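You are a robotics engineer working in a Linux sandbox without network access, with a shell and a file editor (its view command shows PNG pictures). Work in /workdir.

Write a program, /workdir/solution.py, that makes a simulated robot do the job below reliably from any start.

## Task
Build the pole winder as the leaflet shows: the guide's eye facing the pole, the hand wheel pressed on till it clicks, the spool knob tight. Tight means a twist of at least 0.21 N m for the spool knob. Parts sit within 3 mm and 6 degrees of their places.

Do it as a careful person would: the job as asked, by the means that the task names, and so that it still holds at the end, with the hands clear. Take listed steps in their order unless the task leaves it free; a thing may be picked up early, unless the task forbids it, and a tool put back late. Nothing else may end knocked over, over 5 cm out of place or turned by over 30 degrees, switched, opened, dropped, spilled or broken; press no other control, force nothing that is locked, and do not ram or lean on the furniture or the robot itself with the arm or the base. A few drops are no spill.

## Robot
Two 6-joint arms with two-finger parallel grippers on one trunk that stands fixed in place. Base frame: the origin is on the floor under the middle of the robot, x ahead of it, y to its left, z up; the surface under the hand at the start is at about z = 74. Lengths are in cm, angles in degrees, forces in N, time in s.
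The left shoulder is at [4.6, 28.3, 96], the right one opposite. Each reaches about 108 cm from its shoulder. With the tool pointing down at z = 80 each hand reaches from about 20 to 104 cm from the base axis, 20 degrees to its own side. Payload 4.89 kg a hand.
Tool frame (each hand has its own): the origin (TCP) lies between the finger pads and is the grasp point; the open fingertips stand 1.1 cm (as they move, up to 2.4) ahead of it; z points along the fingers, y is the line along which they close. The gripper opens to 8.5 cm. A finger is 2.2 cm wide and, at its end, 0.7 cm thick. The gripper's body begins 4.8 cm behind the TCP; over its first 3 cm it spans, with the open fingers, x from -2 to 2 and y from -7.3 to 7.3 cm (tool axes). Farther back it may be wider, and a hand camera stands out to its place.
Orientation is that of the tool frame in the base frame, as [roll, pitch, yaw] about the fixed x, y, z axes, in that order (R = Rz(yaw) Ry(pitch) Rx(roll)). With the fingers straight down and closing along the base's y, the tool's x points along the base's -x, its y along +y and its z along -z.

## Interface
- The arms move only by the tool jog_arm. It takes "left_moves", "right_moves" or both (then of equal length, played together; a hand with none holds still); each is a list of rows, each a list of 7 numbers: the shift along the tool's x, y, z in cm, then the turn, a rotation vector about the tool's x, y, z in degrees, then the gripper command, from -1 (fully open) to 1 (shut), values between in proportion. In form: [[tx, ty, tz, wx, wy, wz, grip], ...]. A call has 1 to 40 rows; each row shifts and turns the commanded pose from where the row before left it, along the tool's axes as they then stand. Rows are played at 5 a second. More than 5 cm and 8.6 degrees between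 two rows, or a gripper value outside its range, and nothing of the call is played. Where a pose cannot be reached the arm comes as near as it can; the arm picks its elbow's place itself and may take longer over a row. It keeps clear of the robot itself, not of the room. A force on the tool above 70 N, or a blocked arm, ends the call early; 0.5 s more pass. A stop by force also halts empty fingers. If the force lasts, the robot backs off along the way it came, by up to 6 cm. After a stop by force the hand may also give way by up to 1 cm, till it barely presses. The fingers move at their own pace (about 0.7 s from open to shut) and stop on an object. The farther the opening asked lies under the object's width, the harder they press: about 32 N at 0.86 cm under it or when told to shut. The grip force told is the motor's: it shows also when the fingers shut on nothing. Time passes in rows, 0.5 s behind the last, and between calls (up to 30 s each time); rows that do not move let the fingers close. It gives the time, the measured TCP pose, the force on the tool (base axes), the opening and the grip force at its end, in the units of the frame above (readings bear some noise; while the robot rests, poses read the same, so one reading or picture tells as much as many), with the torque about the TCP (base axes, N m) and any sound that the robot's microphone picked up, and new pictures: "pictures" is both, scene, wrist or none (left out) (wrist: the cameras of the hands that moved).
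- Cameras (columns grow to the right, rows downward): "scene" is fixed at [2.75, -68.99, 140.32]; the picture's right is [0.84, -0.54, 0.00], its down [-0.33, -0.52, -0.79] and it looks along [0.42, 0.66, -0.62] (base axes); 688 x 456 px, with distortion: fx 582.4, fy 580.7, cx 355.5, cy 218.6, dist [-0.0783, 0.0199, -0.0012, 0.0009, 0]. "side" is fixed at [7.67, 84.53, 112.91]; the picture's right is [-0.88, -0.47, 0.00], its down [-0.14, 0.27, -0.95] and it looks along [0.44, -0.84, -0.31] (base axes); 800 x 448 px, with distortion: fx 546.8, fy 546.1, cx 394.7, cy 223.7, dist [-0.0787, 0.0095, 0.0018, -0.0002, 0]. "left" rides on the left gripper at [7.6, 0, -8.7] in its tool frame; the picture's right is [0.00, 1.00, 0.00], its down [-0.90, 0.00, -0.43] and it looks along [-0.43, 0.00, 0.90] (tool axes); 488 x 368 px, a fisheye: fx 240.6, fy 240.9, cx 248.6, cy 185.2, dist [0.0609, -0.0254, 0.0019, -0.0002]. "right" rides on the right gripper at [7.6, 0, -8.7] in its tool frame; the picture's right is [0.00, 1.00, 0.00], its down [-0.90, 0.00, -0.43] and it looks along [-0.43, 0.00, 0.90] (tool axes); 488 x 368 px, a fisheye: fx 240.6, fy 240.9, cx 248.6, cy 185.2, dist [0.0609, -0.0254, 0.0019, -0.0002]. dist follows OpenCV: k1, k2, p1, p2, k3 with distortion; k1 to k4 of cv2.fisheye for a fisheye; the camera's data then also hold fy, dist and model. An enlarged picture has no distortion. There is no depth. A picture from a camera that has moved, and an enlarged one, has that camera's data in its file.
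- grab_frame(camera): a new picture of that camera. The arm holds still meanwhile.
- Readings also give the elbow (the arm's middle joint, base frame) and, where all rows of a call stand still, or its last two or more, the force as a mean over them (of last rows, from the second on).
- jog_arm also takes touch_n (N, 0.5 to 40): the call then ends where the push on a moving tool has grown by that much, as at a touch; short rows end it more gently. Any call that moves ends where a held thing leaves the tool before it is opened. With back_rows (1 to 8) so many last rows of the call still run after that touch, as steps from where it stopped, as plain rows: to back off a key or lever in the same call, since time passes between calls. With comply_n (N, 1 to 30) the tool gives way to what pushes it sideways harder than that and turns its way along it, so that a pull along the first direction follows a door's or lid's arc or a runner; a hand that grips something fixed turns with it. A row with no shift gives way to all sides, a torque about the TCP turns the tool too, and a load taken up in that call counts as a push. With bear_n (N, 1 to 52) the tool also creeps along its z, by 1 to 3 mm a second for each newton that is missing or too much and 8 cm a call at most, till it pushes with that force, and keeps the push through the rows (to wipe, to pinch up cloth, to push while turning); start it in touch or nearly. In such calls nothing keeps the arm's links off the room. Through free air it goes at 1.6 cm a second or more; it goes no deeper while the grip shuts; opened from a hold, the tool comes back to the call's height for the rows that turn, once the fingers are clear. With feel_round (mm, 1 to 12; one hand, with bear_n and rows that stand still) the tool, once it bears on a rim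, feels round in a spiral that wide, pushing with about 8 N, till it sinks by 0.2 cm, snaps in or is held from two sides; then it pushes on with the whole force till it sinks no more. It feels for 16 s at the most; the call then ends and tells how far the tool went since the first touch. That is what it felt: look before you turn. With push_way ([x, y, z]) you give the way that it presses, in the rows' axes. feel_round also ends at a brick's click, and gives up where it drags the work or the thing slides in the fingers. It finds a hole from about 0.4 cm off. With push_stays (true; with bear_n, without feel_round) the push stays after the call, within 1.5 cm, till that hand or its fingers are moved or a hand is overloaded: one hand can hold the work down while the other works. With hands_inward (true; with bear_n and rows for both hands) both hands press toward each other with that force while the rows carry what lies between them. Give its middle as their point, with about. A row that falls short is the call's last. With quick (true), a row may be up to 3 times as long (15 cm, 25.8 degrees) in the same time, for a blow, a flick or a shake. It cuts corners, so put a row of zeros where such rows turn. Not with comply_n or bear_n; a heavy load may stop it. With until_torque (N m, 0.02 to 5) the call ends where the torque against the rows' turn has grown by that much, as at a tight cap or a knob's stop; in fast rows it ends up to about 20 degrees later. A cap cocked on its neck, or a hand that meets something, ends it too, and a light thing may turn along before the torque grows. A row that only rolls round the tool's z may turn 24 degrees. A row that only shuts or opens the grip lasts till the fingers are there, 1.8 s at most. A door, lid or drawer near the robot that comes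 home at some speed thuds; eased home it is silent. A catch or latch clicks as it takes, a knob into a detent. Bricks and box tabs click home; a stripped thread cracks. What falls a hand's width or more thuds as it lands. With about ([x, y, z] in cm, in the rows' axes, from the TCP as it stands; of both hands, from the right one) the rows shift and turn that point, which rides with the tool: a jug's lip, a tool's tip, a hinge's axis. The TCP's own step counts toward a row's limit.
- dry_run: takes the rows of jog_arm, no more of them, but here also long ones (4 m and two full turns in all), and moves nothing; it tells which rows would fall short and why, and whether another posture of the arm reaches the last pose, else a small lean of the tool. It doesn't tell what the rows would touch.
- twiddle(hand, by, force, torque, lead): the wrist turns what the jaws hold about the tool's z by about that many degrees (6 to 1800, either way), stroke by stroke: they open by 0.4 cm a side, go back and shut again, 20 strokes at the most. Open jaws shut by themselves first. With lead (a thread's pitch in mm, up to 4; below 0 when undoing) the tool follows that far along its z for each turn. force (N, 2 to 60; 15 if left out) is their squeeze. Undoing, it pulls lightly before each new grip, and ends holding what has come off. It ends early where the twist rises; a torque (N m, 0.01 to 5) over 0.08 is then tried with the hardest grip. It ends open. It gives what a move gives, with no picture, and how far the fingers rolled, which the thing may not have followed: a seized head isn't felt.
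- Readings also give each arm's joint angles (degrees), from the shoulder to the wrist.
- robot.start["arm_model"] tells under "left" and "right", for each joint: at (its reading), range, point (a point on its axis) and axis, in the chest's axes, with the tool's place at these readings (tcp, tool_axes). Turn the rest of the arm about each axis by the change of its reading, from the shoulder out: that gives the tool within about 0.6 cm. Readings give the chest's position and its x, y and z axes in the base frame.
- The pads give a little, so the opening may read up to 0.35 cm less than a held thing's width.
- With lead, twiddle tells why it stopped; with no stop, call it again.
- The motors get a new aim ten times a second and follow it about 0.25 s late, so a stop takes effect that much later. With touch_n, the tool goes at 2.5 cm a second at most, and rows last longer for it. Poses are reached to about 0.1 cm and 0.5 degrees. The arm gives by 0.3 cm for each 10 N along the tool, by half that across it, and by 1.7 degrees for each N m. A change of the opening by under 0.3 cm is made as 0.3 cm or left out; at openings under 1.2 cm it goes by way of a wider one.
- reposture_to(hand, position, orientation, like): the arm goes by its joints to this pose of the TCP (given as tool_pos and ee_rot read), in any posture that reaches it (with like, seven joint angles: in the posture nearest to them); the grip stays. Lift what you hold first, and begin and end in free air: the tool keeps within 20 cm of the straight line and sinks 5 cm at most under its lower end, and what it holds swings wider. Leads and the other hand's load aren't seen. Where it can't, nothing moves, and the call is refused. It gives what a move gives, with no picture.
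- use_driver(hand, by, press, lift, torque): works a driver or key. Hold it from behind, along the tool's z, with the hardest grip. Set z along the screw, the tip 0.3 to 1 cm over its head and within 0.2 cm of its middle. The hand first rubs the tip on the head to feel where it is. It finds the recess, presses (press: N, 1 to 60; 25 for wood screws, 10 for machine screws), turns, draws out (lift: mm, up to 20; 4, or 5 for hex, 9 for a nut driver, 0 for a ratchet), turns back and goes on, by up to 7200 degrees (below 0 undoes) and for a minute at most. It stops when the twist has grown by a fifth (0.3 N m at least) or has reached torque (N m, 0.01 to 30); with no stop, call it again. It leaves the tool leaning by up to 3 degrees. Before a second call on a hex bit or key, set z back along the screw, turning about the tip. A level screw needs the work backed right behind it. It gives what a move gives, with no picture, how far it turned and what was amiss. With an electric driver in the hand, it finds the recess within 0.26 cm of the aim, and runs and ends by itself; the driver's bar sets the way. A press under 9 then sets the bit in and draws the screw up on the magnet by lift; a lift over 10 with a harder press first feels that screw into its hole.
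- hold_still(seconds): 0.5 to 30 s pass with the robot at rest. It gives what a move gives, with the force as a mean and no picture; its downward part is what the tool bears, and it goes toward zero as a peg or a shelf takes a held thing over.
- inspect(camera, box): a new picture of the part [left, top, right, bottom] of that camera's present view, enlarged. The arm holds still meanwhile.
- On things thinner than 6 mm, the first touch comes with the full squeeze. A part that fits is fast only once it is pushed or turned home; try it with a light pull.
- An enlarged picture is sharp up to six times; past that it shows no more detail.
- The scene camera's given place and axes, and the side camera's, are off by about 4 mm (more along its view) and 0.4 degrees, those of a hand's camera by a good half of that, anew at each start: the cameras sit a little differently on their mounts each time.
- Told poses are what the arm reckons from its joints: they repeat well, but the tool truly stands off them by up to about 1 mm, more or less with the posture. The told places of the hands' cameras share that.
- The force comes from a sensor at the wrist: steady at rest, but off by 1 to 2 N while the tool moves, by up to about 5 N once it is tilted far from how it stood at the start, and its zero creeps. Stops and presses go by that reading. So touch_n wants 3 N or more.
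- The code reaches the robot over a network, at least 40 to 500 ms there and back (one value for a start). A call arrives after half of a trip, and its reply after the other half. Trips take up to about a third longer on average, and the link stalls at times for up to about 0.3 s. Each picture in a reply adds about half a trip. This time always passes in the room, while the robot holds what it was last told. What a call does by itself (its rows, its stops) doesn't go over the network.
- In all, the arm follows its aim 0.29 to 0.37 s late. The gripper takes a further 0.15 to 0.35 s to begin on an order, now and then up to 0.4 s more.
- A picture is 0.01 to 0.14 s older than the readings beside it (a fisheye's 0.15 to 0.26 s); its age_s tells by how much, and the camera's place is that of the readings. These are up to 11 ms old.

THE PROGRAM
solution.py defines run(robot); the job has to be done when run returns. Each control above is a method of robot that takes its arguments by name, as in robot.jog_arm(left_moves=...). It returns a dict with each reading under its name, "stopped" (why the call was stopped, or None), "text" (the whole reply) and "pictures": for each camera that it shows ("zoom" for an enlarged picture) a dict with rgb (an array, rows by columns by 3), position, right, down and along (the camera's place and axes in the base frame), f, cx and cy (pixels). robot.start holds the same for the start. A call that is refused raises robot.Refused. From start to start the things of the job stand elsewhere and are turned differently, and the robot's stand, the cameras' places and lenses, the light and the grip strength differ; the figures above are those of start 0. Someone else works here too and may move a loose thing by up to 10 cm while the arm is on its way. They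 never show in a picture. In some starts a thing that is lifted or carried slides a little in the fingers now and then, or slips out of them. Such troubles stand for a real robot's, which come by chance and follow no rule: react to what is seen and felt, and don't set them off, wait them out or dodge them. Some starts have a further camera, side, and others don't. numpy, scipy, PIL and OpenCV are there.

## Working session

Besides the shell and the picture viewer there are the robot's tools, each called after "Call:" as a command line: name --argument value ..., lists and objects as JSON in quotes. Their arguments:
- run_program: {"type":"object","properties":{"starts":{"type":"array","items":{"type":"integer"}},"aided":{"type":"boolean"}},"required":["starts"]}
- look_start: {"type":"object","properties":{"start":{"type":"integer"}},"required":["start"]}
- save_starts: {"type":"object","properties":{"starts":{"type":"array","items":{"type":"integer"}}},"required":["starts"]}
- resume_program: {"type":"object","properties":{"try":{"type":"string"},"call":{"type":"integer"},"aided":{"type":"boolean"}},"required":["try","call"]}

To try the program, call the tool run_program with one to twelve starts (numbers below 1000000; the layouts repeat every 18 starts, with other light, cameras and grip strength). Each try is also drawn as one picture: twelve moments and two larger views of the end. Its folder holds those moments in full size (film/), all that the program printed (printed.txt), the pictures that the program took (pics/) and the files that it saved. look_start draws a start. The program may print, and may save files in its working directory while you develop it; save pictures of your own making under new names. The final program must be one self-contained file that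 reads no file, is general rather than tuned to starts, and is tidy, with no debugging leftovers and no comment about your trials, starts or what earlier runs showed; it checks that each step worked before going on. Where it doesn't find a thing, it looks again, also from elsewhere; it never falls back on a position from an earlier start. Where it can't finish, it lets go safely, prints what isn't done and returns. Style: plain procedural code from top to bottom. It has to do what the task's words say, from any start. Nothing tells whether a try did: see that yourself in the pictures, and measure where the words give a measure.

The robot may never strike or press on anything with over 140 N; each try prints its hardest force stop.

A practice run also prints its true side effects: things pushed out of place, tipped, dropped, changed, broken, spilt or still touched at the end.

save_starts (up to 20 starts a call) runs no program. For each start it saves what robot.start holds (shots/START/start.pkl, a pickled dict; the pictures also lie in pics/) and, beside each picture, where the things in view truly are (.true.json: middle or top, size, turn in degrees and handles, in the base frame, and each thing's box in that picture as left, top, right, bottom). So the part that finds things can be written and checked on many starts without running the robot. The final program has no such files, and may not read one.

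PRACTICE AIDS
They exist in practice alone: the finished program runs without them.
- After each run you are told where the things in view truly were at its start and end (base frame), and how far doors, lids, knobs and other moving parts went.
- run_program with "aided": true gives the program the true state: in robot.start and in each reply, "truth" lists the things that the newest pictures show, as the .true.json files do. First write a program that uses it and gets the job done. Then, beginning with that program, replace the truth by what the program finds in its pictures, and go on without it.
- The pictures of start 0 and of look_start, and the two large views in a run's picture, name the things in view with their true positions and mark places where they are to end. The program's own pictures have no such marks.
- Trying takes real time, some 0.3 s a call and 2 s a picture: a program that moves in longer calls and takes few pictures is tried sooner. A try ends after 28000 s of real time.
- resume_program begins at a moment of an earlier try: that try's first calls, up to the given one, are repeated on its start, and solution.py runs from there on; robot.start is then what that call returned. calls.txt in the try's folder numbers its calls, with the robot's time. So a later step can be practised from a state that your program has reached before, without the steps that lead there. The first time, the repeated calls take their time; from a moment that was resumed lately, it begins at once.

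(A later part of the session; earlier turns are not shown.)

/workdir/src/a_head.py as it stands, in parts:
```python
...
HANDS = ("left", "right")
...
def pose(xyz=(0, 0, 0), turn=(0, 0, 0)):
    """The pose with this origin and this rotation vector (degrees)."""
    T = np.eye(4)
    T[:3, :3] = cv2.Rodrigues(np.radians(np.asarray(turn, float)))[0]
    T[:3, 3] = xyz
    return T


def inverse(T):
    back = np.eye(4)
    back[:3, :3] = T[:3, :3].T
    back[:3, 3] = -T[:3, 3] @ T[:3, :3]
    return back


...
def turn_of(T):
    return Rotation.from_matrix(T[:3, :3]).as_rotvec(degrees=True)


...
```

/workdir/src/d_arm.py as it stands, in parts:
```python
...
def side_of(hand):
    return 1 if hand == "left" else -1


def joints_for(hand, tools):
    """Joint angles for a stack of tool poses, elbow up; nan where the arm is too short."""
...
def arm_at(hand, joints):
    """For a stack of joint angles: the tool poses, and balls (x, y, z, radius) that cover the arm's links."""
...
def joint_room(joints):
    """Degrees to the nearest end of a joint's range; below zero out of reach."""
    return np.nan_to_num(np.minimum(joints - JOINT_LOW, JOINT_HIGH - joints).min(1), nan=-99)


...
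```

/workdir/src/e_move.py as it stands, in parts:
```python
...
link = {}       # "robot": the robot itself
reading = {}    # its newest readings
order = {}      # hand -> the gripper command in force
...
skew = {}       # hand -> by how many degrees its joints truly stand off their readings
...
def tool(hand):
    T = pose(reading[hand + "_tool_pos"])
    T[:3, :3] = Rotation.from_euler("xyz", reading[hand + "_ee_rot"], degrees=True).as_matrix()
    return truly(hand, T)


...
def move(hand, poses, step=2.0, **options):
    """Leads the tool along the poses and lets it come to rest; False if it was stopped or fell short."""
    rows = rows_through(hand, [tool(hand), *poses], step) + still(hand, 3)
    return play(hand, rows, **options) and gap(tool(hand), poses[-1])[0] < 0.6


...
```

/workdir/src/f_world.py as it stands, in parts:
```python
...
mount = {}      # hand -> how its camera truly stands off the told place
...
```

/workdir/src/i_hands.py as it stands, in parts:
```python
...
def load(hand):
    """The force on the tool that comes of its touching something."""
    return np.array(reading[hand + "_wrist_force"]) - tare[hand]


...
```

View /workdir/runs/039_start196/film.png

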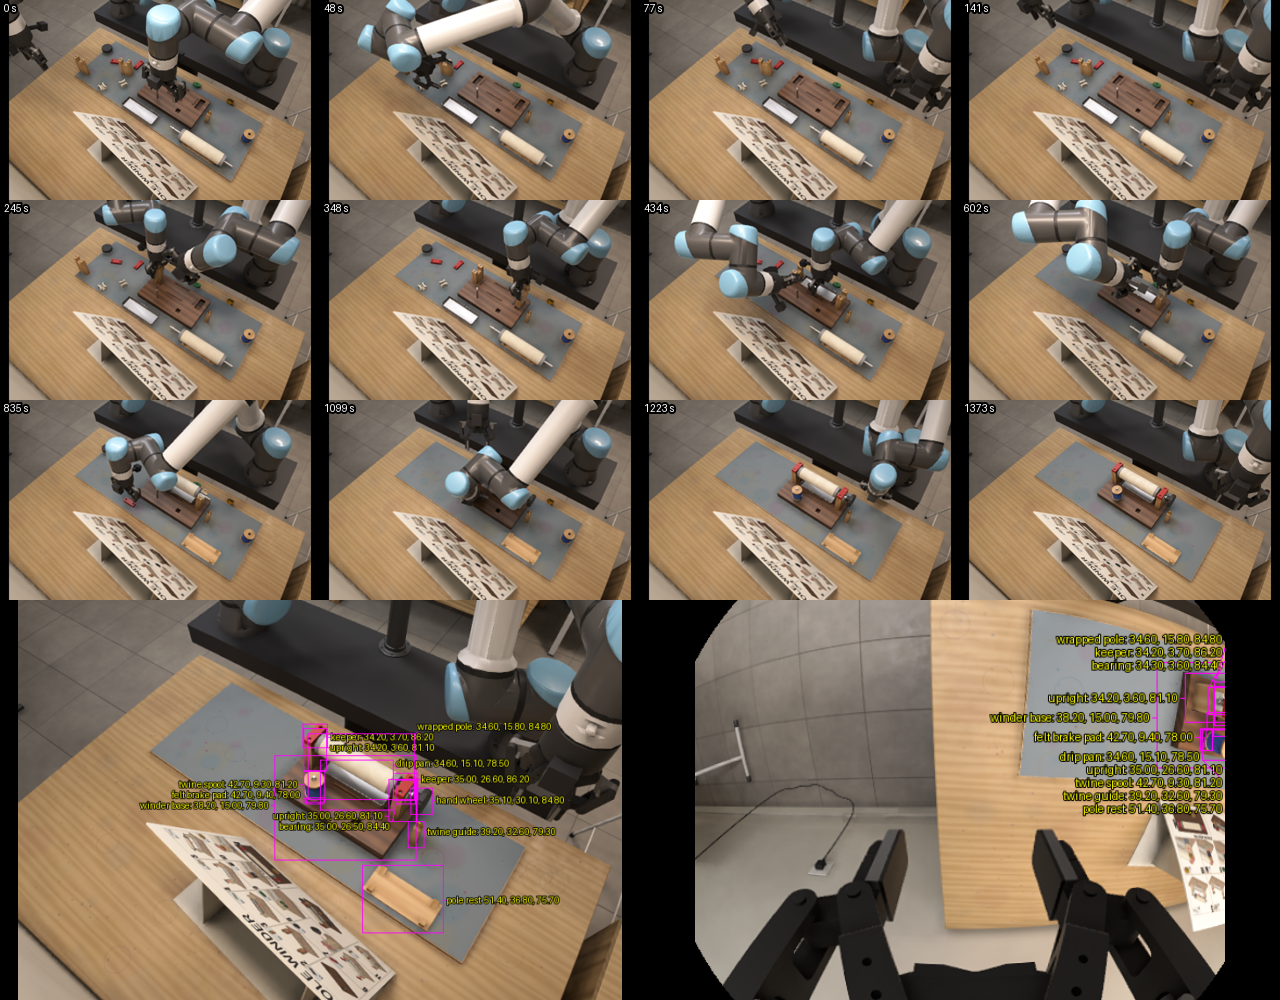

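```bash
cd /workdir && cat > solution.py <<'EOF'
import numpy as np
from scipy.spatial.transform import Rotation as R
def run(robot):
    def show(tag,r):
        t=[(x['centre'],x['tilt']) for x in r.get('truth',[]) if 'knob' in x['name']]
        print(tag,r['time'],r['left_width'],r['left_gripper_force'],r['left_tool_pos'],r['left_ee_rot'],np.round(r['left_wrist_force'],0).tolist(),r['stopped'],t);return r
    r=show('start',robot.start);print(r['text'])
    show('pic',robot.inspect(camera='left',box=[170,150,330,310]))
    r=show('hold',robot.hold_still(seconds=1))
    up=R.from_euler('xyz',r['left_ee_rot'],degrees=True).as_matrix().T@[0,0,1]
    z=[[0.]*6+[1.]]
    for _ in range(2):r=show('lift',robot.jog_arm(left_moves=[[*map(float,.5*up),0.,0.,0.,1.]]*4+z*3,pictures='wrist'))
    show('pic',robot.inspect(camera='left',box=[170,150,330,310]))
EOF
```

```text
(no output)
```

Call:
resume_program --try "039_start196" --call 416 --aided true

```text
start 196: the program crashed; ended at 1227 s after 1 calls; force stops 0; side effects: pw knob is still touched; picture: runs/040_start196/film.png
truly, at the start (base frame, cm): winder base middle [38.2, 15.0, 79.8], turned 88.0 degrees; drip pan middle [51.4, 6.3, 75.9], turned -92.0 degrees; upright middle [38.1, -12.0, 80.3], turned -160.0 degrees; bearing middle [44.5, -9.0, 76.0], turned -24.0 degrees; keeper middle [30.9, -10.6, 75.6], turned -92.0 degrees; upright middle [49.2, -30.5, 80.3], turned -2.0 degrees; bearing middle [51.5, -15.9, 76.0], turned 73.0 degrees; keeper middle [35.6, -21.3, 75.6], turned 25.0 degrees; wrapped pole middle [51.6, 36.0, 77.9], turned -2.0 degrees; felt brake pad middle [25.1, 19.6, 75.3], turned -78.0 degrees; twine spool middle [37.5, 50.0, 77.6], turned 164.0 degrees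; twine guide middle [39.2, 32.6, 79.3], turned -92.0 degrees; hand wheel middle [32.1, -30.6, 76.3], turned -93.0 degrees; spool knob middle [24.7, 36.8, 75.2], turned 19.0 degrees; winder leaflet middle [71.2, 21.1, 87.3], turned -98.0 degrees; winder board middle [40.0, 10.1, 74.4], turned -92.0 degrees
truly, at the end (base frame, cm): winder base middle [38.2, 15.0, 79.8], turned 88.0 degrees; drip pan middle [34.6, 15.1, 78.5], turned -92.0 degrees; upright middle [34.2, 3.6, 81.1], turned -92.0 degrees; bearing middle [34.3, 3.6, 84.4], turned -92.0 degrees; keeper middle [35.0, 26.6, 86.2], turned -92.0 degrees; upright middle [35.0, 26.6, 81.1], turned -92.0 degrees; bearing middle [35.0, 26.5, 84.4], turned 88.0 degrees; keeper middle [34.2, 3.7, 86.2], turned 88.0 degrees; wrapped pole middle [34.6, 15.8, 84.8], turned 178.0 degrees; felt brake pad middle [42.7, 9.4, 78.0], turned -31.0 degrees; twine spool middle [42.7, 9.3, 81.2], turned 176.0 degrees; twine guide middle [39.2, 32.6, 79.3], turned -92.0 degrees; hand wheel middle [35.1, 30.1, 84.8], turned -2.0 degrees; spool knob middle [19.7, 35.1, 86.1], turned 19.0 degrees; pole rest middle [51.4, 36.8, 75.7], turned -92.0 degrees; winder board middle [40.0, 10.1, 74.4], turned -92.0 degrees
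start 1226.3 3.12 31.9 [20.63, 35.22, 88.23] [-178.2, -25.9, -176.7] [0.0, 1.0, -2.0] None [([19.7, 35.1, 86.1], 33)]
time: 1226.3
left_tool_pos: [20.63, 35.22, 88.23]
left_ee_rot: [-178.2, -25.9, -176.7]
left_wrist_force: [0.1, 0.9, -1.7]
left_moment: [-0.12, 0.08, 0.04]
left_width: 3.12
left_gripper_force: 31.9
left_joint angles: [-19.2, -31.0, 0.0, 148.5, 92.1, 95.2, -14.3]
left_elbow: [-14.39, 34.19, 132.41]
left hand out of reach, approached as far as the arm can: row 1 (row 1: the arm would meet the robot's body; short by 1.3 cm and 0.0 degrees)
right_tool_pos: [43.99, -42.98, 111.85]
right_ee_rot: [179.7, -0.1, 179.8]
right_wrist_force: [-0.5, 0.1, -0.8]
right_moment: [-0.02, -0.04, 0.03]
right_width: 6.2
right_gripper_force: 0.1
right_joint angles: [-22.3, -18.7, 0.0, 109.0, 90.1, 89.8, -22.1]
right_elbow: [-6.3, -36.21, 136.3]
left joints allow a turn about the tool's z of: [30.0, 0.0]
chest position: [0.0, -0.0, 95.99]
chest axes: [[1.0, 0.0, 0.0], [0.0, 1.0, 0.0], [0.0, 0.0, 1.0]]
Traceback (most recent call last):
  File "solution.py", line 8, in run
    show('pic',robot.inspect(camera='left',box=[170,150,330,310]))
    ~~~~^^^^^^^^^^^^^^^^^^^^^^^^^^^^^^^^^^^^^^^^^^^^^^^^^^^^^^^^^^
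  File "solution.py", line 6, in show
    print(tag,r['time'],r['left_width'],r['left_gripper_force'],r['left_tool_pos'],r['left_ee_rot'],np.round(r['left_wrist_force'],0).tolist(),r['stopped'],t);return r
              ~^^^^^^^^
KeyError: 'time'
```

```bash
cd /workdir && cat runs/040_start196/printed.txt | cut -c1-700; ls runs/040_start196/pics | tail
```

```text
start 1226.3 3.12 31.9 [20.63, 35.22, 88.23] [-178.2, -25.9, -176.7] [0.0, 1.0, -2.0] None [([19.7, 35.1, 86.1], 33)]
time: 1226.3
left_tool_pos: [20.63, 35.22, 88.23]
left_ee_rot: [-178.2, -25.9, -176.7]
left_wrist_force: [0.1, 0.9, -1.7]
left_moment: [-0.12, 0.08, 0.04]
left_width: 3.12
left_gripper_force: 31.9
left_joint angles: [-19.2, -31.0, 0.0, 148.5, 92.1, 95.2, -14.3]
left_elbow: [-14.39, 34.19, 132.41]
left hand out of reach, approached as far as the arm can: row 1 (row 1: the arm would meet the robot's body; short by 1.3 cm and 0.0 degrees)
right_tool_pos: [43.99, -42.98, 111.85]
right_ee_rot: [179.7, -0.1, 179.8]
right_wrist_force: [-0.5, 0.1, -0.8]
right_moment: [-0.02, -0.04, 0.03]
right_width: 6.2
right_gripper_force: 0.1
right_joint angles: [-22.3, -18.7, 0.0, 109.0, 90.1, 89.8, -22.1]
right_elbow: [-6.3, -36.21, 136.3]
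left joints allow a turn about the tool's z of: [30.0, 0.0]
chest position: [0.0, -0.0, 95.99]
chest axes: [[1.0, 0.0, 0.0], [0.0, 1.0, 0.0], [0.0, 0.0, 1.0]]
Traceback (most recent call last):
  File "solution.py", line 8, in run
    show('pic',robot.inspect(camera='left',box=[170,150,330,310]))
    ~~~~^^^^^^^^^^^^^^^^^^^^^^^^^^^^^^^^^^^^^^^^^^^^^^^^^^^^^^^^^^
  File "solution.py", line 6, in show
    print(tag,r['time'],r['left_width'],r['left_gripper_force'],r['left_tool_pos'],r['left_ee_rot'],np.round(r['left_wrist_force'],0).tolist(),r['stopped'],t);return r
              ~^^^^^^^^
KeyError: 'time'
469_zoom.json
469_zoom.png
```

```bash
cd /workdir && cat src/d_arm.py; grep -l "robot's body" runs/0*/log.txt runs/0*/printed.txt 2>/dev/null; grep -h "meet" runs/0*/log.txt | cut -c1-220 | head -20
```

```text
# ---------------------------------------------------------------- the arms' geometry

SHOULDER = np.array([6.0, 42.0, 96.0])
UPPER_ARM, FOREARM, WRIST_ASIDE, WRIST_LINK, TOOL_LENGTH = 42.5, 39.2, 13.35, 10.0, 24.2
JOINT_LOW = np.array([-100, -85, 8, -60, 22, -168])
JOINT_HIGH = np.array([110, 105, 158, 265, 158, 168])
WIDE_OPEN = 8.5
CAMERA = pose((7.6, 0, -8.7), -25.5 * Y) @ pose(turn=90 * Z)    # in the tool frame


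def side_of(hand):
    return 1 if hand == "left" else -1


def joints_for(hand, tools):
    """Joint angles for a stack of tool poses, elbow up; nan where the arm is too short."""
    side = side_of(hand)
    way = tools[:, :3, 2]
    wrist = tools[:, :3, 3] - TOOL_LENGTH * way - SHOULDER * [1, side, 1]
    with np.errstate(invalid="ignore", divide="ignore"):
        heading = np.arctan2(wrist[:, 1], wrist[:, 0]) + side * np.arcsin(WRIST_ASIDE / np.hypot(*wrist[:, :2].T))
        ahead = np.column_stack([np.cos(heading), np.sin(heading), 0 * heading])
        aside = np.cross(Z, ahead)
        bone = np.cross(way, aside)
        bone /= np.linalg.norm(bone, axis=1, keepdims=True)
        out, up = ((wrist - WRIST_LINK * bone) * ahead).sum(1), (wrist - WRIST_LINK * bone)[:, 2]
        elbow = np.arccos((out ** 2 + up ** 2 - UPPER_ARM ** 2 - FOREARM ** 2) / (2 * UPPER_ARM * FOREARM))
        lift = np.arctan2(out, up) - np.arctan2(FOREARM * np.sin(elbow), UPPER_ARM + FOREARM * np.cos(elbow))
        pitch = np.arctan2(bone[:, 2], (bone * ahead).sum(1))
        swing = np.arccos(np.clip(-side * (way * aside).sum(1), -1, 1))
        roll = np.arctan2(-side * (tools[:, :3, 1] * bone).sum(1), -(tools[:, :3, 0] * bone).sum(1))
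    return np.degrees(np.column_stack([-side * heading, lift, elbow, lift + elbow + pitch, swing, roll]))


def arm_at(hand, joints):
    """For a stack of joint angles: the tool poses, and balls (x, y, z, radius) that cover the arm's links."""
    side = side_of(hand)
    heading, lift, elbow, bend, swing, roll = np.radians(joints).T[:, :, None]
    ahead = np.cos(heading) * X - side * np.sin(heading) * Y
    inward = -side * np.cross(Z, ahead)
    shoulder = SHOULDER * [1, side, 1] + 0 * ahead
    knee = shoulder + UPPER_ARM * (np.sin(lift) * ahead + np.cos(lift) * Z)
    cuff = knee + FOREARM * (np.sin(lift + elbow) * ahead + np.cos(lift + elbow) * Z)
    bone = np.cos(bend - lift - elbow) * ahead + np.sin(bend - lift - elbow) * Z
    wrist = cuff + WRIST_ASIDE * inward + WRIST_LINK * bone
    way = np.cos(swing) * inward + side * np.sin(swing) * np.cross(bone, inward)
    x = -np.cos(roll) * bone + side * np.sin(roll) * np.cross(way, bone)
    tools = np.tile(np.eye(4), (len(joints), 1, 1))
    tools[:, :3] = np.stack([x, np.cross(way, x), way, wrist + TOOL_LENGTH * way], axis=2)
    links = [(shoulder + 13.8 * inward, knee + 13.8 * inward, 6.5, 6), (knee, cuff, 5.5, 7),
             (cuff + 7 * inward, cuff + WRIST_ASIDE * inward, 5.5, 2), (wrist - 2 * way, wrist + 8 * way, 5, 3)]
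    balls = [np.column_stack([a + share * (b - a), np.full(len(a), radius)])
             for a, b, radius, count in links for share in np.linspace(0, 1, count)]
    return tools, np.stack(balls, axis=1)


def joint_room(joints):
    """Degrees to the nearest end of a joint's range; below zero out of reach."""
    return np.nan_to_num(np.minimum(joints - JOINT_LOW, JOINT_HIGH - joints).min(1), nan=-99)


def fingertip(width):
    """How far the fingertips stand ahead of the tool's origin at this opening."""
    return np.sqrt(5.75 ** 2 - (width / 2 - 0.565) ** 2) - 3.3


def hand_solids(width):
    """The gripper, its plug box and the back of its camera (tool frame), for what they hide."""
    tip, inner = fingertip(width), width / 2
    fingers = [solid for s in SIDES for solid in (
        box(BLACK, 1.15, (s * (inner + 0.02), s * (inner + 0.8)), (tip - 3.8, tip + 0.05)),
        box(BLACK, 1.0, (s * (inner + 0.5), s * (inner + 1.7)), (tip - 3.8, tip - 1.6)),
        box(BLACK, 2.0, (s * (inner + 0.1), s * (inner + 3.3)), (-9, tip - 3.8)))]
    return np.array([*fingers, box(BLACK, 3, 4, (-14, -6)), rod(BLACK, 4, (-30, -9.8)),
                     box(BLACK, (-5.6, -3), 1.8, (-12.5, -7.8)), box(BLACK, (3, 10), 1.5, (-12, -9.8))])


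def hand_balls(width):
    """Balls (x, y, z, radius; tool frame) that cover the gripper and its camera."""
    tip, inner = fingertip(width), width / 2
    balls = [(0, 0, -10, 4), (0, 0, -13.5, 4.3), (8.3, 0, -10.2, 2.6), (5.5, 0, -12, 2), (0, 0, -7, 2.1)]
    for s in SIDES:
        balls += [(x, s * (inner + 0.37), tip - back, 0.37) for x in (-0.78, 0, 0.78) for back in (0.32, 1.1, 2.2, 3.3)]
        balls += [(-4.3, s * 0.7, z, 1.4) for z in (-9.2, -11.2)]
        for x in (-0.7, 0.7):
            balls += [(x, s * (inner + 1), tip - 2.8, 0.7), (x, s * (inner + 1.9), tip - 5, 1.3),
                      (x, s * (inner / 2 + 3.6), -7.5, 1.6), (x, s * (inner / 2 + 1.6), -5.8, 1.3)]
    return np.array(balls, float)


runs/012_start0/log.txt
runs/012_start3/log.txt
runs/026_start160/log.txt
runs/040_start196/printed.txt
 49   157    . l  F [-1.  0.  0.] w 8.53  {'left hand out of reach, approached as far as the arm can': "row 28 (row 28: the arm would meet the robot's body; short by 2.0 cm and 5.0 degrees)"}
 50   158    . l  F [-1.  0.  0.] w 8.53  {'left hand out of reach, approached as far as the arm can': "row 1 (row 1: the arm would meet the robot's body; short by 1.1 cm and 2.0 degrees)"}
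 44   146    . l  F [-1. -1.  1.] w 8.53  {'left hand out of reach, approached as far as the arm can': 'row 4 (row 4: the arm would meet the other arm; short by 2.2 cm and 5.0 degrees)'}
 45   148    . l  F [-1. -1.  1.] w 8.53  {'left hand out of reach, approached as far as the arm can': 'row 1 (row 1: the arm would meet the other arm; short by 0.6 cm and 2.0 degrees)'}
 46   149    . l  F [-0. -1.  1.] w 8.53  {'left hand out of reach, approached as far as the arm can': 'row 1 (row 1: the arm would meet the other arm; short by 1.3 cm and 1.0 degrees)'}
 47   150    . l  F [-0. -1.  1.] w 8.53  {'left hand out of reach, approached as far as the arm can': 'row 1 (row 1: the arm would meet the other arm; short by 0.6 cm and 2.0 degrees)'}
 48   152    . l  F [-0. -1.  1.] w 8.53  {'left hand out of reach, approached as far as the arm can': 'row 1 (row 1: the arm would meet the other arm; short by 1.3 cm and 1.0 degrees)'}
 49   153    . l  F [-0. -1.  1.] w 8.53  {'left hand out of reach, approached as far as the arm can': 'row 1 (row 1: the arm would meet the other arm; short by 1.3 cm and 2.0 degrees)'}
 50   154    . l  F [-0. -1.  1.] w 8.53  {'left hand out of reach, approached as far as the arm can': 'row 1 (row 1: the arm would meet the other arm; short by 0.8 cm and 2.0 degrees)'}
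 51   156    . l  F [-0. -1.  1.] w 8.53  {'left hand out of reach, approached as far as the arm can': 'row 1 (row 1: the arm would meet the other arm; short by 1.2 cm and 2.0 degrees)'}
 60   175    . l  F [ 2.  4. -0.] w 8.53  {'left hand out of reach, approached as far as the arm can': "row 6 (row 6: the arm would meet the robot's body; short by 3.1 cm and 0.0 degrees)"}
 74   232    . l  F [-2. -1.  2.] w 8.53  {'left hand out of reach, approached as far as the arm can': 'row 8 (row 8: the arm would meet the other arm; short by 0.4 cm and 0.0 degrees)'}
463  1499    . l  F [ 0.  0. -1.] w 3.2  {'ed as far as the arm can': "row 4 (row 4: the arm would meet the robot's body; short by 3.4 cm and 0.0 degrees)"}
```

```bash
cd /workdir && grep -n -B4 -A10 "robot's body" runs/026_start160/log.txt | cut -c1-200; grep -h "as far as" runs/0{19,2?,3?}_*/log.txt | cut -c1-200 | head -20; python - <<'EOF'
import pickle
s=pickle.load(open('/workdir/shots/0/start.pkl','rb'));print(s['arm_model']['left'])
EOF
cat > solution.py <<'EOF'
def run(robot):
    r=robot.dry_run(left_moves=[[0,0,-5,0,0,0,-1],[40,0,0,0,0,0,-1],[10,0,0,0,0,0,-1],[10,0,0,0,0,0,-1],[-60,0,0,0,0,0,-1]])
    print(r)
    r=robot.dry_run(left_moves=[[0,0,-5,0,0,0,-1]]);print(r)
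EOF
```

```text
138-455  1443 cand knob q 0.90/0.07 [21.1 38.3 74.8] r 3 tilt 179 fallen 4s
139-455  1443   found [21.2 38.3 74.9] z axis [ 0.  0. -1.] true
140-456  1451 PLAN knob ('left', 'w', 3.14, 'cost 18.9', 'tilt 60', 'SPARE') 58s
141-458  1485   last_look q 0.87 [-0.01  0.01  0.    0.   -0.01  0.85]
142:463  1499    . l  F [ 0.  0. -1.] w 3.2  {'ed as far as the arm can': "row 4 (row 4: the arm would meet the robot's body; short by 3.4 cm and 0.0 degrees)"}
143-463  1499   travel failed left [51. 22. 89.]
144-466  1510   no route right [59. 19. 97.]
145-470  1516   sight q 0.89 2 slip [-0.08  0.1   0.16 -0.27] w 3.2
146-472  1526    . l  5 F [-2. -1. -0.] w 3.2 11: touch 
147-477  1531   refit knob  q 0.89 [-0.01 -0.21 -0.11 -0.46  0.02 -0.  ]
148-479  1543 PLAN knob ('left', 'w', 3.14, 'cost 6.8', 'tilt 45', 'SPARE') 45s
149-481  1578   last_look q 0.89 [ 0.   -0.13  0.07 -0.46  0.01  0.  ]
150-492  1609   sight q 0.86 2 slip [-0.03  0.14  0.13  0.77] w 3.12
151-494  1619    . l  5 F [1. 1. 1.] w 3.12 11: touch 
152-499  1624   refit knob  q 0.86 [ 0.01  0.05 -0.05  0.18 -0.32  0.  ]
141   420    . l  15 F [-0.  0. -1.] w 4.45  {'ed as far as the arm can': 'row 2 (row 2: joint 3 at its end (1 is at the shoulder); short by 1.5 cm and 0.0 degrees)'}
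142   421    . l  15 F [-0.  0. -0.] w 4.45  {'ed as far as the arm can': 'row 2 (row 2: joint 3 at its end (1 is at the shoulder); short by 0.8 cm and 0.0 degrees)'}
174   510    . l  F [ 0.  1. -2.] w 4.96  {'ed as far as the arm can': 'row 4 (row 4: joint 3 at its end (1 is at the shoulder); short by 1.5 cm and 0.0 degrees)'}
463  1499    . l  F [ 0.  0. -1.] w 3.2  {'ed as far as the arm can': "row 4 (row 4: the arm would meet the robot's body; short by 3.4 cm and 0.0 degrees)"}
{'at': [5.98, 20.47, 0.0, 79.54, 99.95, 90.02, 6.1], 'range': [[-170.0, 170.0], [-95.0, 112.0], [0.0, 0.0], [2.0, 164.0], [-66.0, 273.0], [-170.0, 170.0], [-175.0, 175.0]], 'point': [[6.0, 42.0, 0.0], [4.56, 28.27, 0.0], [4.56, 28.27, 0.0], [20.71, 39.76, 39.82], [59.1, 35.74, 33.01], [57.78, 23.11, 33.01], [67.72, 22.07, 23.0]], 'axis': [[0.0, 0.0, -1.0], [0.1041, 0.9946, 0.0], [0.0, 0.0, 0.0], [0.1041, 0.9946, 0.0], [-0.1041, -0.9946, 0.0], [0.9946, -0.1041, -0.001], [0.001, -0.0004, 1.0]], 'slides': [False, False, False, False, False, False, False], 'tcp': [67.7, 22.07, 8.79], 'tool_axes': [[-1.0, -0.0023, 0.001], [-0.0023, 1.0, 0.0004], [-0.001, 0.0004, -1.0]]}
```

Call:
run_program --starts '[0]' --aided true

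```text
start 0: the program ran to its end; ended at 0 s after 2 calls; force stops 0; side effects: none; picture: runs/041_start0/film.png
truly, at the start (base frame, cm): winder base middle [47.5, 1.0, 79.8], turned -90.0 degrees; drip pan middle [62.3, -6.7, 75.9], turned 93.0 degrees; upright middle [58.0, -21.0, 80.3], turned 170.0 degrees; bearing middle [48.8, -18.3, 76.0], turned 115.0 degrees; keeper middle [41.5, -20.0, 75.6], turned -90.0 degrees; upright middle [44.3, -28.9, 80.3], turned -99.0 degrees; bearing middle [49.3, -34.4, 76.0], turned 42.0 degrees; keeper middle [53.5, -40.1, 75.6], turned -109.0 degrees; wrapped pole middle [60.8, 27.3, 77.9], turned 0.0 degrees; felt brake pad middle [42.0, 38.1, 75.4], turned -136.0 degrees; twine spool middle [52.0, 31.2, 77.6], turned 59.0 degrees; twine guide middle [48.5, 23.5, 79.3], turned -90.0 degrees; hand wheel middle [41.5, -36.0, 76.3], turned -90.0 degrees; spool knob middle [53.4, 40.9, 75.7], turned -128.0 degrees; pole rest middle [60.5, 28.0, 75.7], turned -90.0 degrees; winder leaflet middle [80.0, -7.2, 87.3], turned -96.0 degrees
truly, at the end (base frame, cm): winder base middle [47.5, 1.0, 79.8], turned -90.0 degrees; drip pan middle [62.3, -6.7, 75.9], turned 93.0 degrees; upright middle [58.0, -21.0, 80.3], turned 170.0 degrees; bearing middle [48.8, -18.3, 76.0], turned 115.0 degrees; keeper middle [41.5, -20.0, 75.6], turned -90.0 degrees; upright middle [44.3, -28.9, 80.3], turned -99.0 degrees; bearing middle [49.3, -34.4, 76.0], turned 42.0 degrees; keeper middle [53.5, -40.1, 75.6], turned -109.0 degrees; wrapped pole middle [60.8, 27.3, 77.9], turned 0.0 degrees; felt brake pad middle [42.0, 38.1, 75.4], turned -136.0 degrees; twine spool middle [52.0, 31.2, 77.6], turned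 59.0 degrees; twine guide middle [48.5, 23.5, 79.3], turned -90.0 degrees; hand wheel middle [41.5, -36.0, 76.3], turned -90.0 degrees; spool knob middle [53.4, 40.9, 75.7], turned -128.0 degrees; pole rest middle [60.5, 28.0, 75.7], turned -90.0 degrees; winder leaflet middle [80.0, -7.2, 87.3], turned -96.0 degrees
 rest', 'centre': [60.5, 28.0, 75.7], 'size': [15.0, 6.4, 1.7], 'yaw': -90.0, 'tilt': 0, 'foot_top_z': [74.9, 76.6]}, {'name': 'winder leaflet', 'centre': [80.0, -7.2, 87.3], 'size': [42.0, 19.3, 26.5], 'yaw': -96.0, 'tilt': 0, 'foot_top_z': [74.0, 100.5]}], 'pictures': {}}
{'stopped': None, 'text': 'every row is in reach', 'every row is in reach': '', 'truth': [{'name': 'winder base', 'centre': [47.5, 1.0, 79.8], 'size': [29.0, 16.0, 9.9], 'yaw': -90.0, 'tilt': 0, 'foot_top_z': [74.9, 84.8]}, {'name': 'drip pan', 'centre': [62.3, -6.7, 75.9], 'size': [17.0, 5.6, 2.0], 'yaw': 93.0, 'tilt': 0, 'foot_top_z': [74.9, 76.9]}, {'name': 'upright', 'centre': [58.0, -21.0, 80.3], 'size': [2.2, 5.6, 10.8], 'yaw': 170.0, 'tilt': 0, 'foot_top_z': [74.9, 85.6]}, {'name': 'bearing', 'centre': [48.8, -18.3, 76.0], 'size': [3.0, 3.4, 2.2], 'yaw': 115.0, 'tilt': 0, 'foot_top_z': [74.9, 77.1]}, {'name': 'keeper', 'centre': [41.5, -20.0, 75.6], 'size': [2.2, 5.6, 1.4], 'yaw': -90.0, 'tilt': 0, 'foot_top_z': [74.9, 76.3]}, {'name': 'upright', 'centre': [44.3, -28.9, 80.3], 'size': [2.2, 5.6, 10.8], 'yaw': -99.0, 'tilt': 0, 'foot_top_z': [74.9, 85.6]}, {'name': 'bearing', 'centre': [49.3, -34.4, 76.0], 'size': [3.0, 3.4, 2.2], 'yaw': 42.0, 'tilt': 0, 'foot_top_z': [74.9, 77.1]}, {'name': 'keeper', 'centre': [53.5, -40.1, 75.6], 'size': [2.2, 5.6, 1.4], 'yaw': -109.0, 'tilt': 0, 'foot_top_z': [74.9, 76.3]}, {'name': 'wrapped pole', 'centre': [60.8, 27.3, 77.9], 'size': [5.0, 5.0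, 28.5], 'yaw': 0.0, 'tilt': 90, 'foot_top_z': [75.1, 80.7]}, {'name': 'felt brake pad', 'centre': [42.0, 38.1, 75.4], 'size': [4.0, 4.0, 1.0], 'yaw': -136.0, 'tilt': 0, 'foot_top_z': [74.9, 75.9]}, {'name': 'twine spool', 'centre': [52.0, 31.2, 77.6], 'size': [4.4, 4.4, 5.5], 'yaw': 59.0, 'tilt': 0, 'foot_top_z': [74.9, 80.4]}, {'name': 'twine guide', 'centre': [48.5, 23.5, 79.3], 'size': [1.9, 1.6, 8.8], 'yaw': -90.0, 'tilt': 0, 'foot_top_z': [74.9, 83.7]}, {'name': 'hand wheel', 'centre': [41.5, -36.0, 76.3], 'size': [5.6, 5.6, 2.9], 'yaw': -90.0, 'tilt': 0, 'foot_top_z': [74.9, 77.8]}, {'name': 'spool knob', 'centre': [53.4, 40.9, 75.7], 'size': [3.2, 3.2, 1.7], 'yaw': -128.0, 'tilt': 0, 'foot_top_z': [74.9, 76.6]}, {'name': 'pole rest', 'centre': [60.5, 28.0, 75.7], 'size': [15.0, 6.4, 1.7], 'yaw': -90.0, 'tilt': 0, 'foot_top_z': [74.9, 76.6]}, {'name': 'winder leaflet', 'centre': [80.0, -7.2, 87.3], 'size': [42.0, 19.3, 26.5], 'yaw': -96.0, 'tilt': 0, 'foot_top_z': [74.0, 100.5]}], 'pictures': {}}
```

View /workdir/runs/040_start196/film.png

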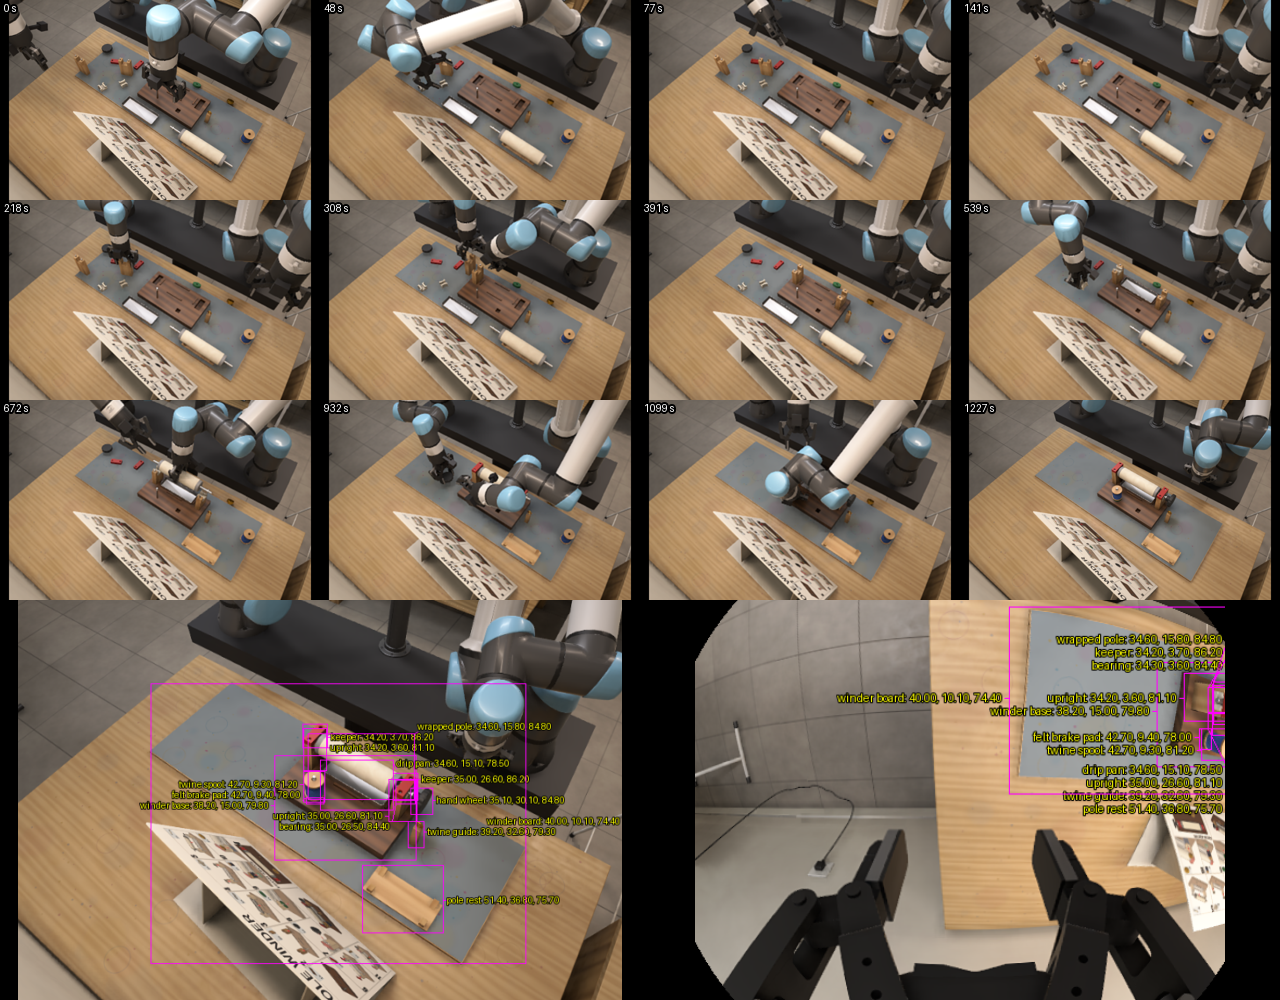

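```bash
cd /workdir; head -c 900 runs/041_start0/printed.txt; echo; cat src/*.py > solution.py; cat >> solution.py <<'EOF'

def run(robot):
    import pickle,re
    link["robot"] = robot
    reading.update(robot.start)
    for hand in HANDS:
        order[hand], mount[hand], skew[hand] = -1.0, np.eye(4), np.zeros(6)
    for hand in HANDS:
        move(hand,[pose((44,side_of(hand)*43,112),180*Y)],4.5)
    rng=np.random.default_rng(0);out=[]
    while len(out)<700:
        hand=HANDS[len(out)%2]
        a=rng.uniform(0,6.28)
        T=pose((rng.uniform(12,32),side_of(hand)*rng.uniform(-10,62),rng.uniform(76,118)),rng.uniform(0,62)*np.array([np.cos(a),np.sin(a),0]))@pose(turn=180*Y)@pose(turn=rng.uniform(0,360)*Z)
        ends=joints_for(hand,np.array([tool(hand),T]))
        if joint_room(ends)[1]<0:continue
        js=np.linspace(ends[0],ends[1],41);P=arm_at(hand,js)[0]
        rows=[[*map(float,(inverse(A)@B)[:3,3]),*map(float,turn_of(inverse(A)@B)),-1.] for A,B in zip(P,P[1:])]
        try:r=robot.dry_run(**{hand+'_moves':rows})
        except robot.Refused as e:print(e);continue
        out.append((hand,js,r['text']))
    pickle.dump(out,open('dry.pkl','wb'))
EOF
```

```text
{'stopped': None, 'text': 'every row is in reach', 'every row is in reach': '', 'truth': [{'name': 'winder base', 'centre': [47.5, 1.0, 79.8], 'size': [29.0, 16.0, 9.9], 'yaw': -90.0, 'tilt': 0, 'foot_top_z': [74.9, 84.8]}, {'name': 'drip pan', 'centre': [62.3, -6.7, 75.9], 'size': [17.0, 5.6, 2.0], 'yaw': 93.0, 'tilt': 0, 'foot_top_z': [74.9, 76.9]}, {'name': 'upright', 'centre': [58.0, -21.0, 80.3], 'size': [2.2, 5.6, 10.8], 'yaw': 170.0, 'tilt': 0, 'foot_top_z': [74.9, 85.6]}, {'name': 'bearing', 'centre': [48.8, -18.3, 76.0], 'size': [3.0, 3.4, 2.2], 'yaw': 115.0, 'tilt': 0, 'foot_top_z': [74.9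, 77.1]}, {'name': 'keeper', 'centre': [41.5, -20.0, 75.6], 'size': [2.2, 5.6, 1.4], 'yaw': -90.0, 'tilt': 0, 'foot_top_z': [74.9, 76.3]}, {'name': 'upright', 'centre': [44.3, -28.9, 80.3], 'size': [2.2, 5.6, 10.8], 'yaw': -99.0, 'tilt': 0, 'foot_top_z': [74.9, 85.6]}, {'name': 'bearing', 'cent
```

Call:
run_program --starts '[0]' --aided true

```text
start 0: the program ran to its end; ended at 80 s after 702 calls; force stops 0; side effects: none; picture: runs/042_start0/film.png
truly, at the start (base frame, cm): winder base middle [47.5, 1.0, 79.8], turned -90.0 degrees; drip pan middle [62.3, -6.7, 75.9], turned 93.0 degrees; upright middle [58.0, -21.0, 80.3], turned 170.0 degrees; bearing middle [48.8, -18.3, 76.0], turned 115.0 degrees; keeper middle [41.5, -20.0, 75.6], turned -90.0 degrees; upright middle [44.3, -28.9, 80.3], turned -99.0 degrees; bearing middle [49.3, -34.4, 76.0], turned 42.0 degrees; keeper middle [53.5, -40.1, 75.6], turned -109.0 degrees; wrapped pole middle [60.8, 27.3, 77.9], turned 0.0 degrees; felt brake pad middle [42.0, 38.1, 75.4], turned -136.0 degrees; twine spool middle [52.0, 31.2, 77.6], turned 59.0 degrees; twine guide middle [48.5, 23.5, 79.3], turned -90.0 degrees; hand wheel middle [41.5, -36.0, 76.3], turned -90.0 degrees; spool knob middle [53.4, 40.9, 75.7], turned -128.0 degrees; pole rest middle [60.5, 28.0, 75.7], turned -90.0 degrees; winder leaflet middle [80.0, -7.2, 87.3], turned -96.0 degrees
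truly, at the end (base frame, cm): winder base middle [47.5, 1.0, 79.8], turned -90.0 degrees; drip pan middle [62.3, -6.7, 75.9], turned 93.0 degrees; upright middle [58.0, -21.0, 80.3], turned 170.0 degrees; bearing middle [48.8, -18.3, 76.0], turned 115.0 degrees; keeper middle [41.5, -20.0, 75.6], turned -90.0 degrees; upright middle [44.3, -28.9, 80.3], turned -99.0 degrees; bearing middle [49.3, -34.4, 76.0], turned 42.0 degrees; keeper middle [53.5, -40.1, 75.6], turned -109.0 degrees; wrapped pole middle [60.8, 27.3, 77.9], turned 0.0 degrees; felt brake pad middle [42.0, 38.1, 75.4], turned -136.0 degrees; twine spool middle [52.0, 31.2, 77.6], turned 59.0 degrees; twine guide middle [48.5, 23.5, 79.3], turned -90.0 degrees; hand wheel middle [41.5, -36.0, 76.3], turned -90.0 degrees; spool knob middle [53.4, 40.9, 75.7], turned -128.0 degrees; pole rest middle [60.5, 28.0, 75.7], turned -90.0 degrees
```

```bash
cd /workdir && python - <<'EOF'
import pickle,re
from collections import Counter
o=pickle.load(open('runs/042_start0/dry.pkl','rb'))
print(Counter(re.sub(r'[\d.]+','N',t)[:110] for _,_,t in o).most_common(8))
for _,_,t in [x for x in o if 'body' in x[2]][:3]:print(t[:700],'\n')
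EOF
```

```text
[('every row is in reach', 625), ("right hand would fall short: row N (row N: the arm would meet the robot's body; short by N cm and N degrees; n", 6), ("left hand would fall short: row N, N, N, N, N (row N: the arm would meet the robot's body; short by N cm and N", 5), ("left hand would fall short: row N, N, N (row N: the arm would meet the robot's body; short by N cm and N degre", 5), ("left hand would fall short: row N, N (row N: the arm would meet the robot's body; short by N cm and N degrees;", 5), ("left hand would fall short: row N (row N: the arm would meet the robot's body; short by N cm and N degrees; no", 5), ("right hand would fall short: row N, N, N, N (row N: the arm would meet the robot's body; short by N cm and N d", 4), ("right hand would fall short: row N, N, N (row N: the arm would meet the robot's body; short by N cm and N degr", 4)]
left hand would fall short: row 36, 37, 38, 39, 40 (row 36: the arm would meet the robot's body; short by 1.6 cm and 2.0 degrees; no clear posture reaches the last pose from here) 

left hand would fall short: row 38, 39, 40 (row 38: the arm would meet the robot's body; short by 0.7 cm and 2.0 degrees; no clear posture reaches the last pose from here; it does with the tool turned by [-8.0, 11.0, 5.0] degrees about the base axes) 

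right hand would fall short: row 35, 36, 37, 38, 39, 40 (row 35: the arm would meet the robot's body; short by 0.5 cm and 1.0 degrees; no clear posture reaches the last pose from here; it does with the tool turned by [-13.0, 5.0, 6.0] degrees about the base axes) 
```

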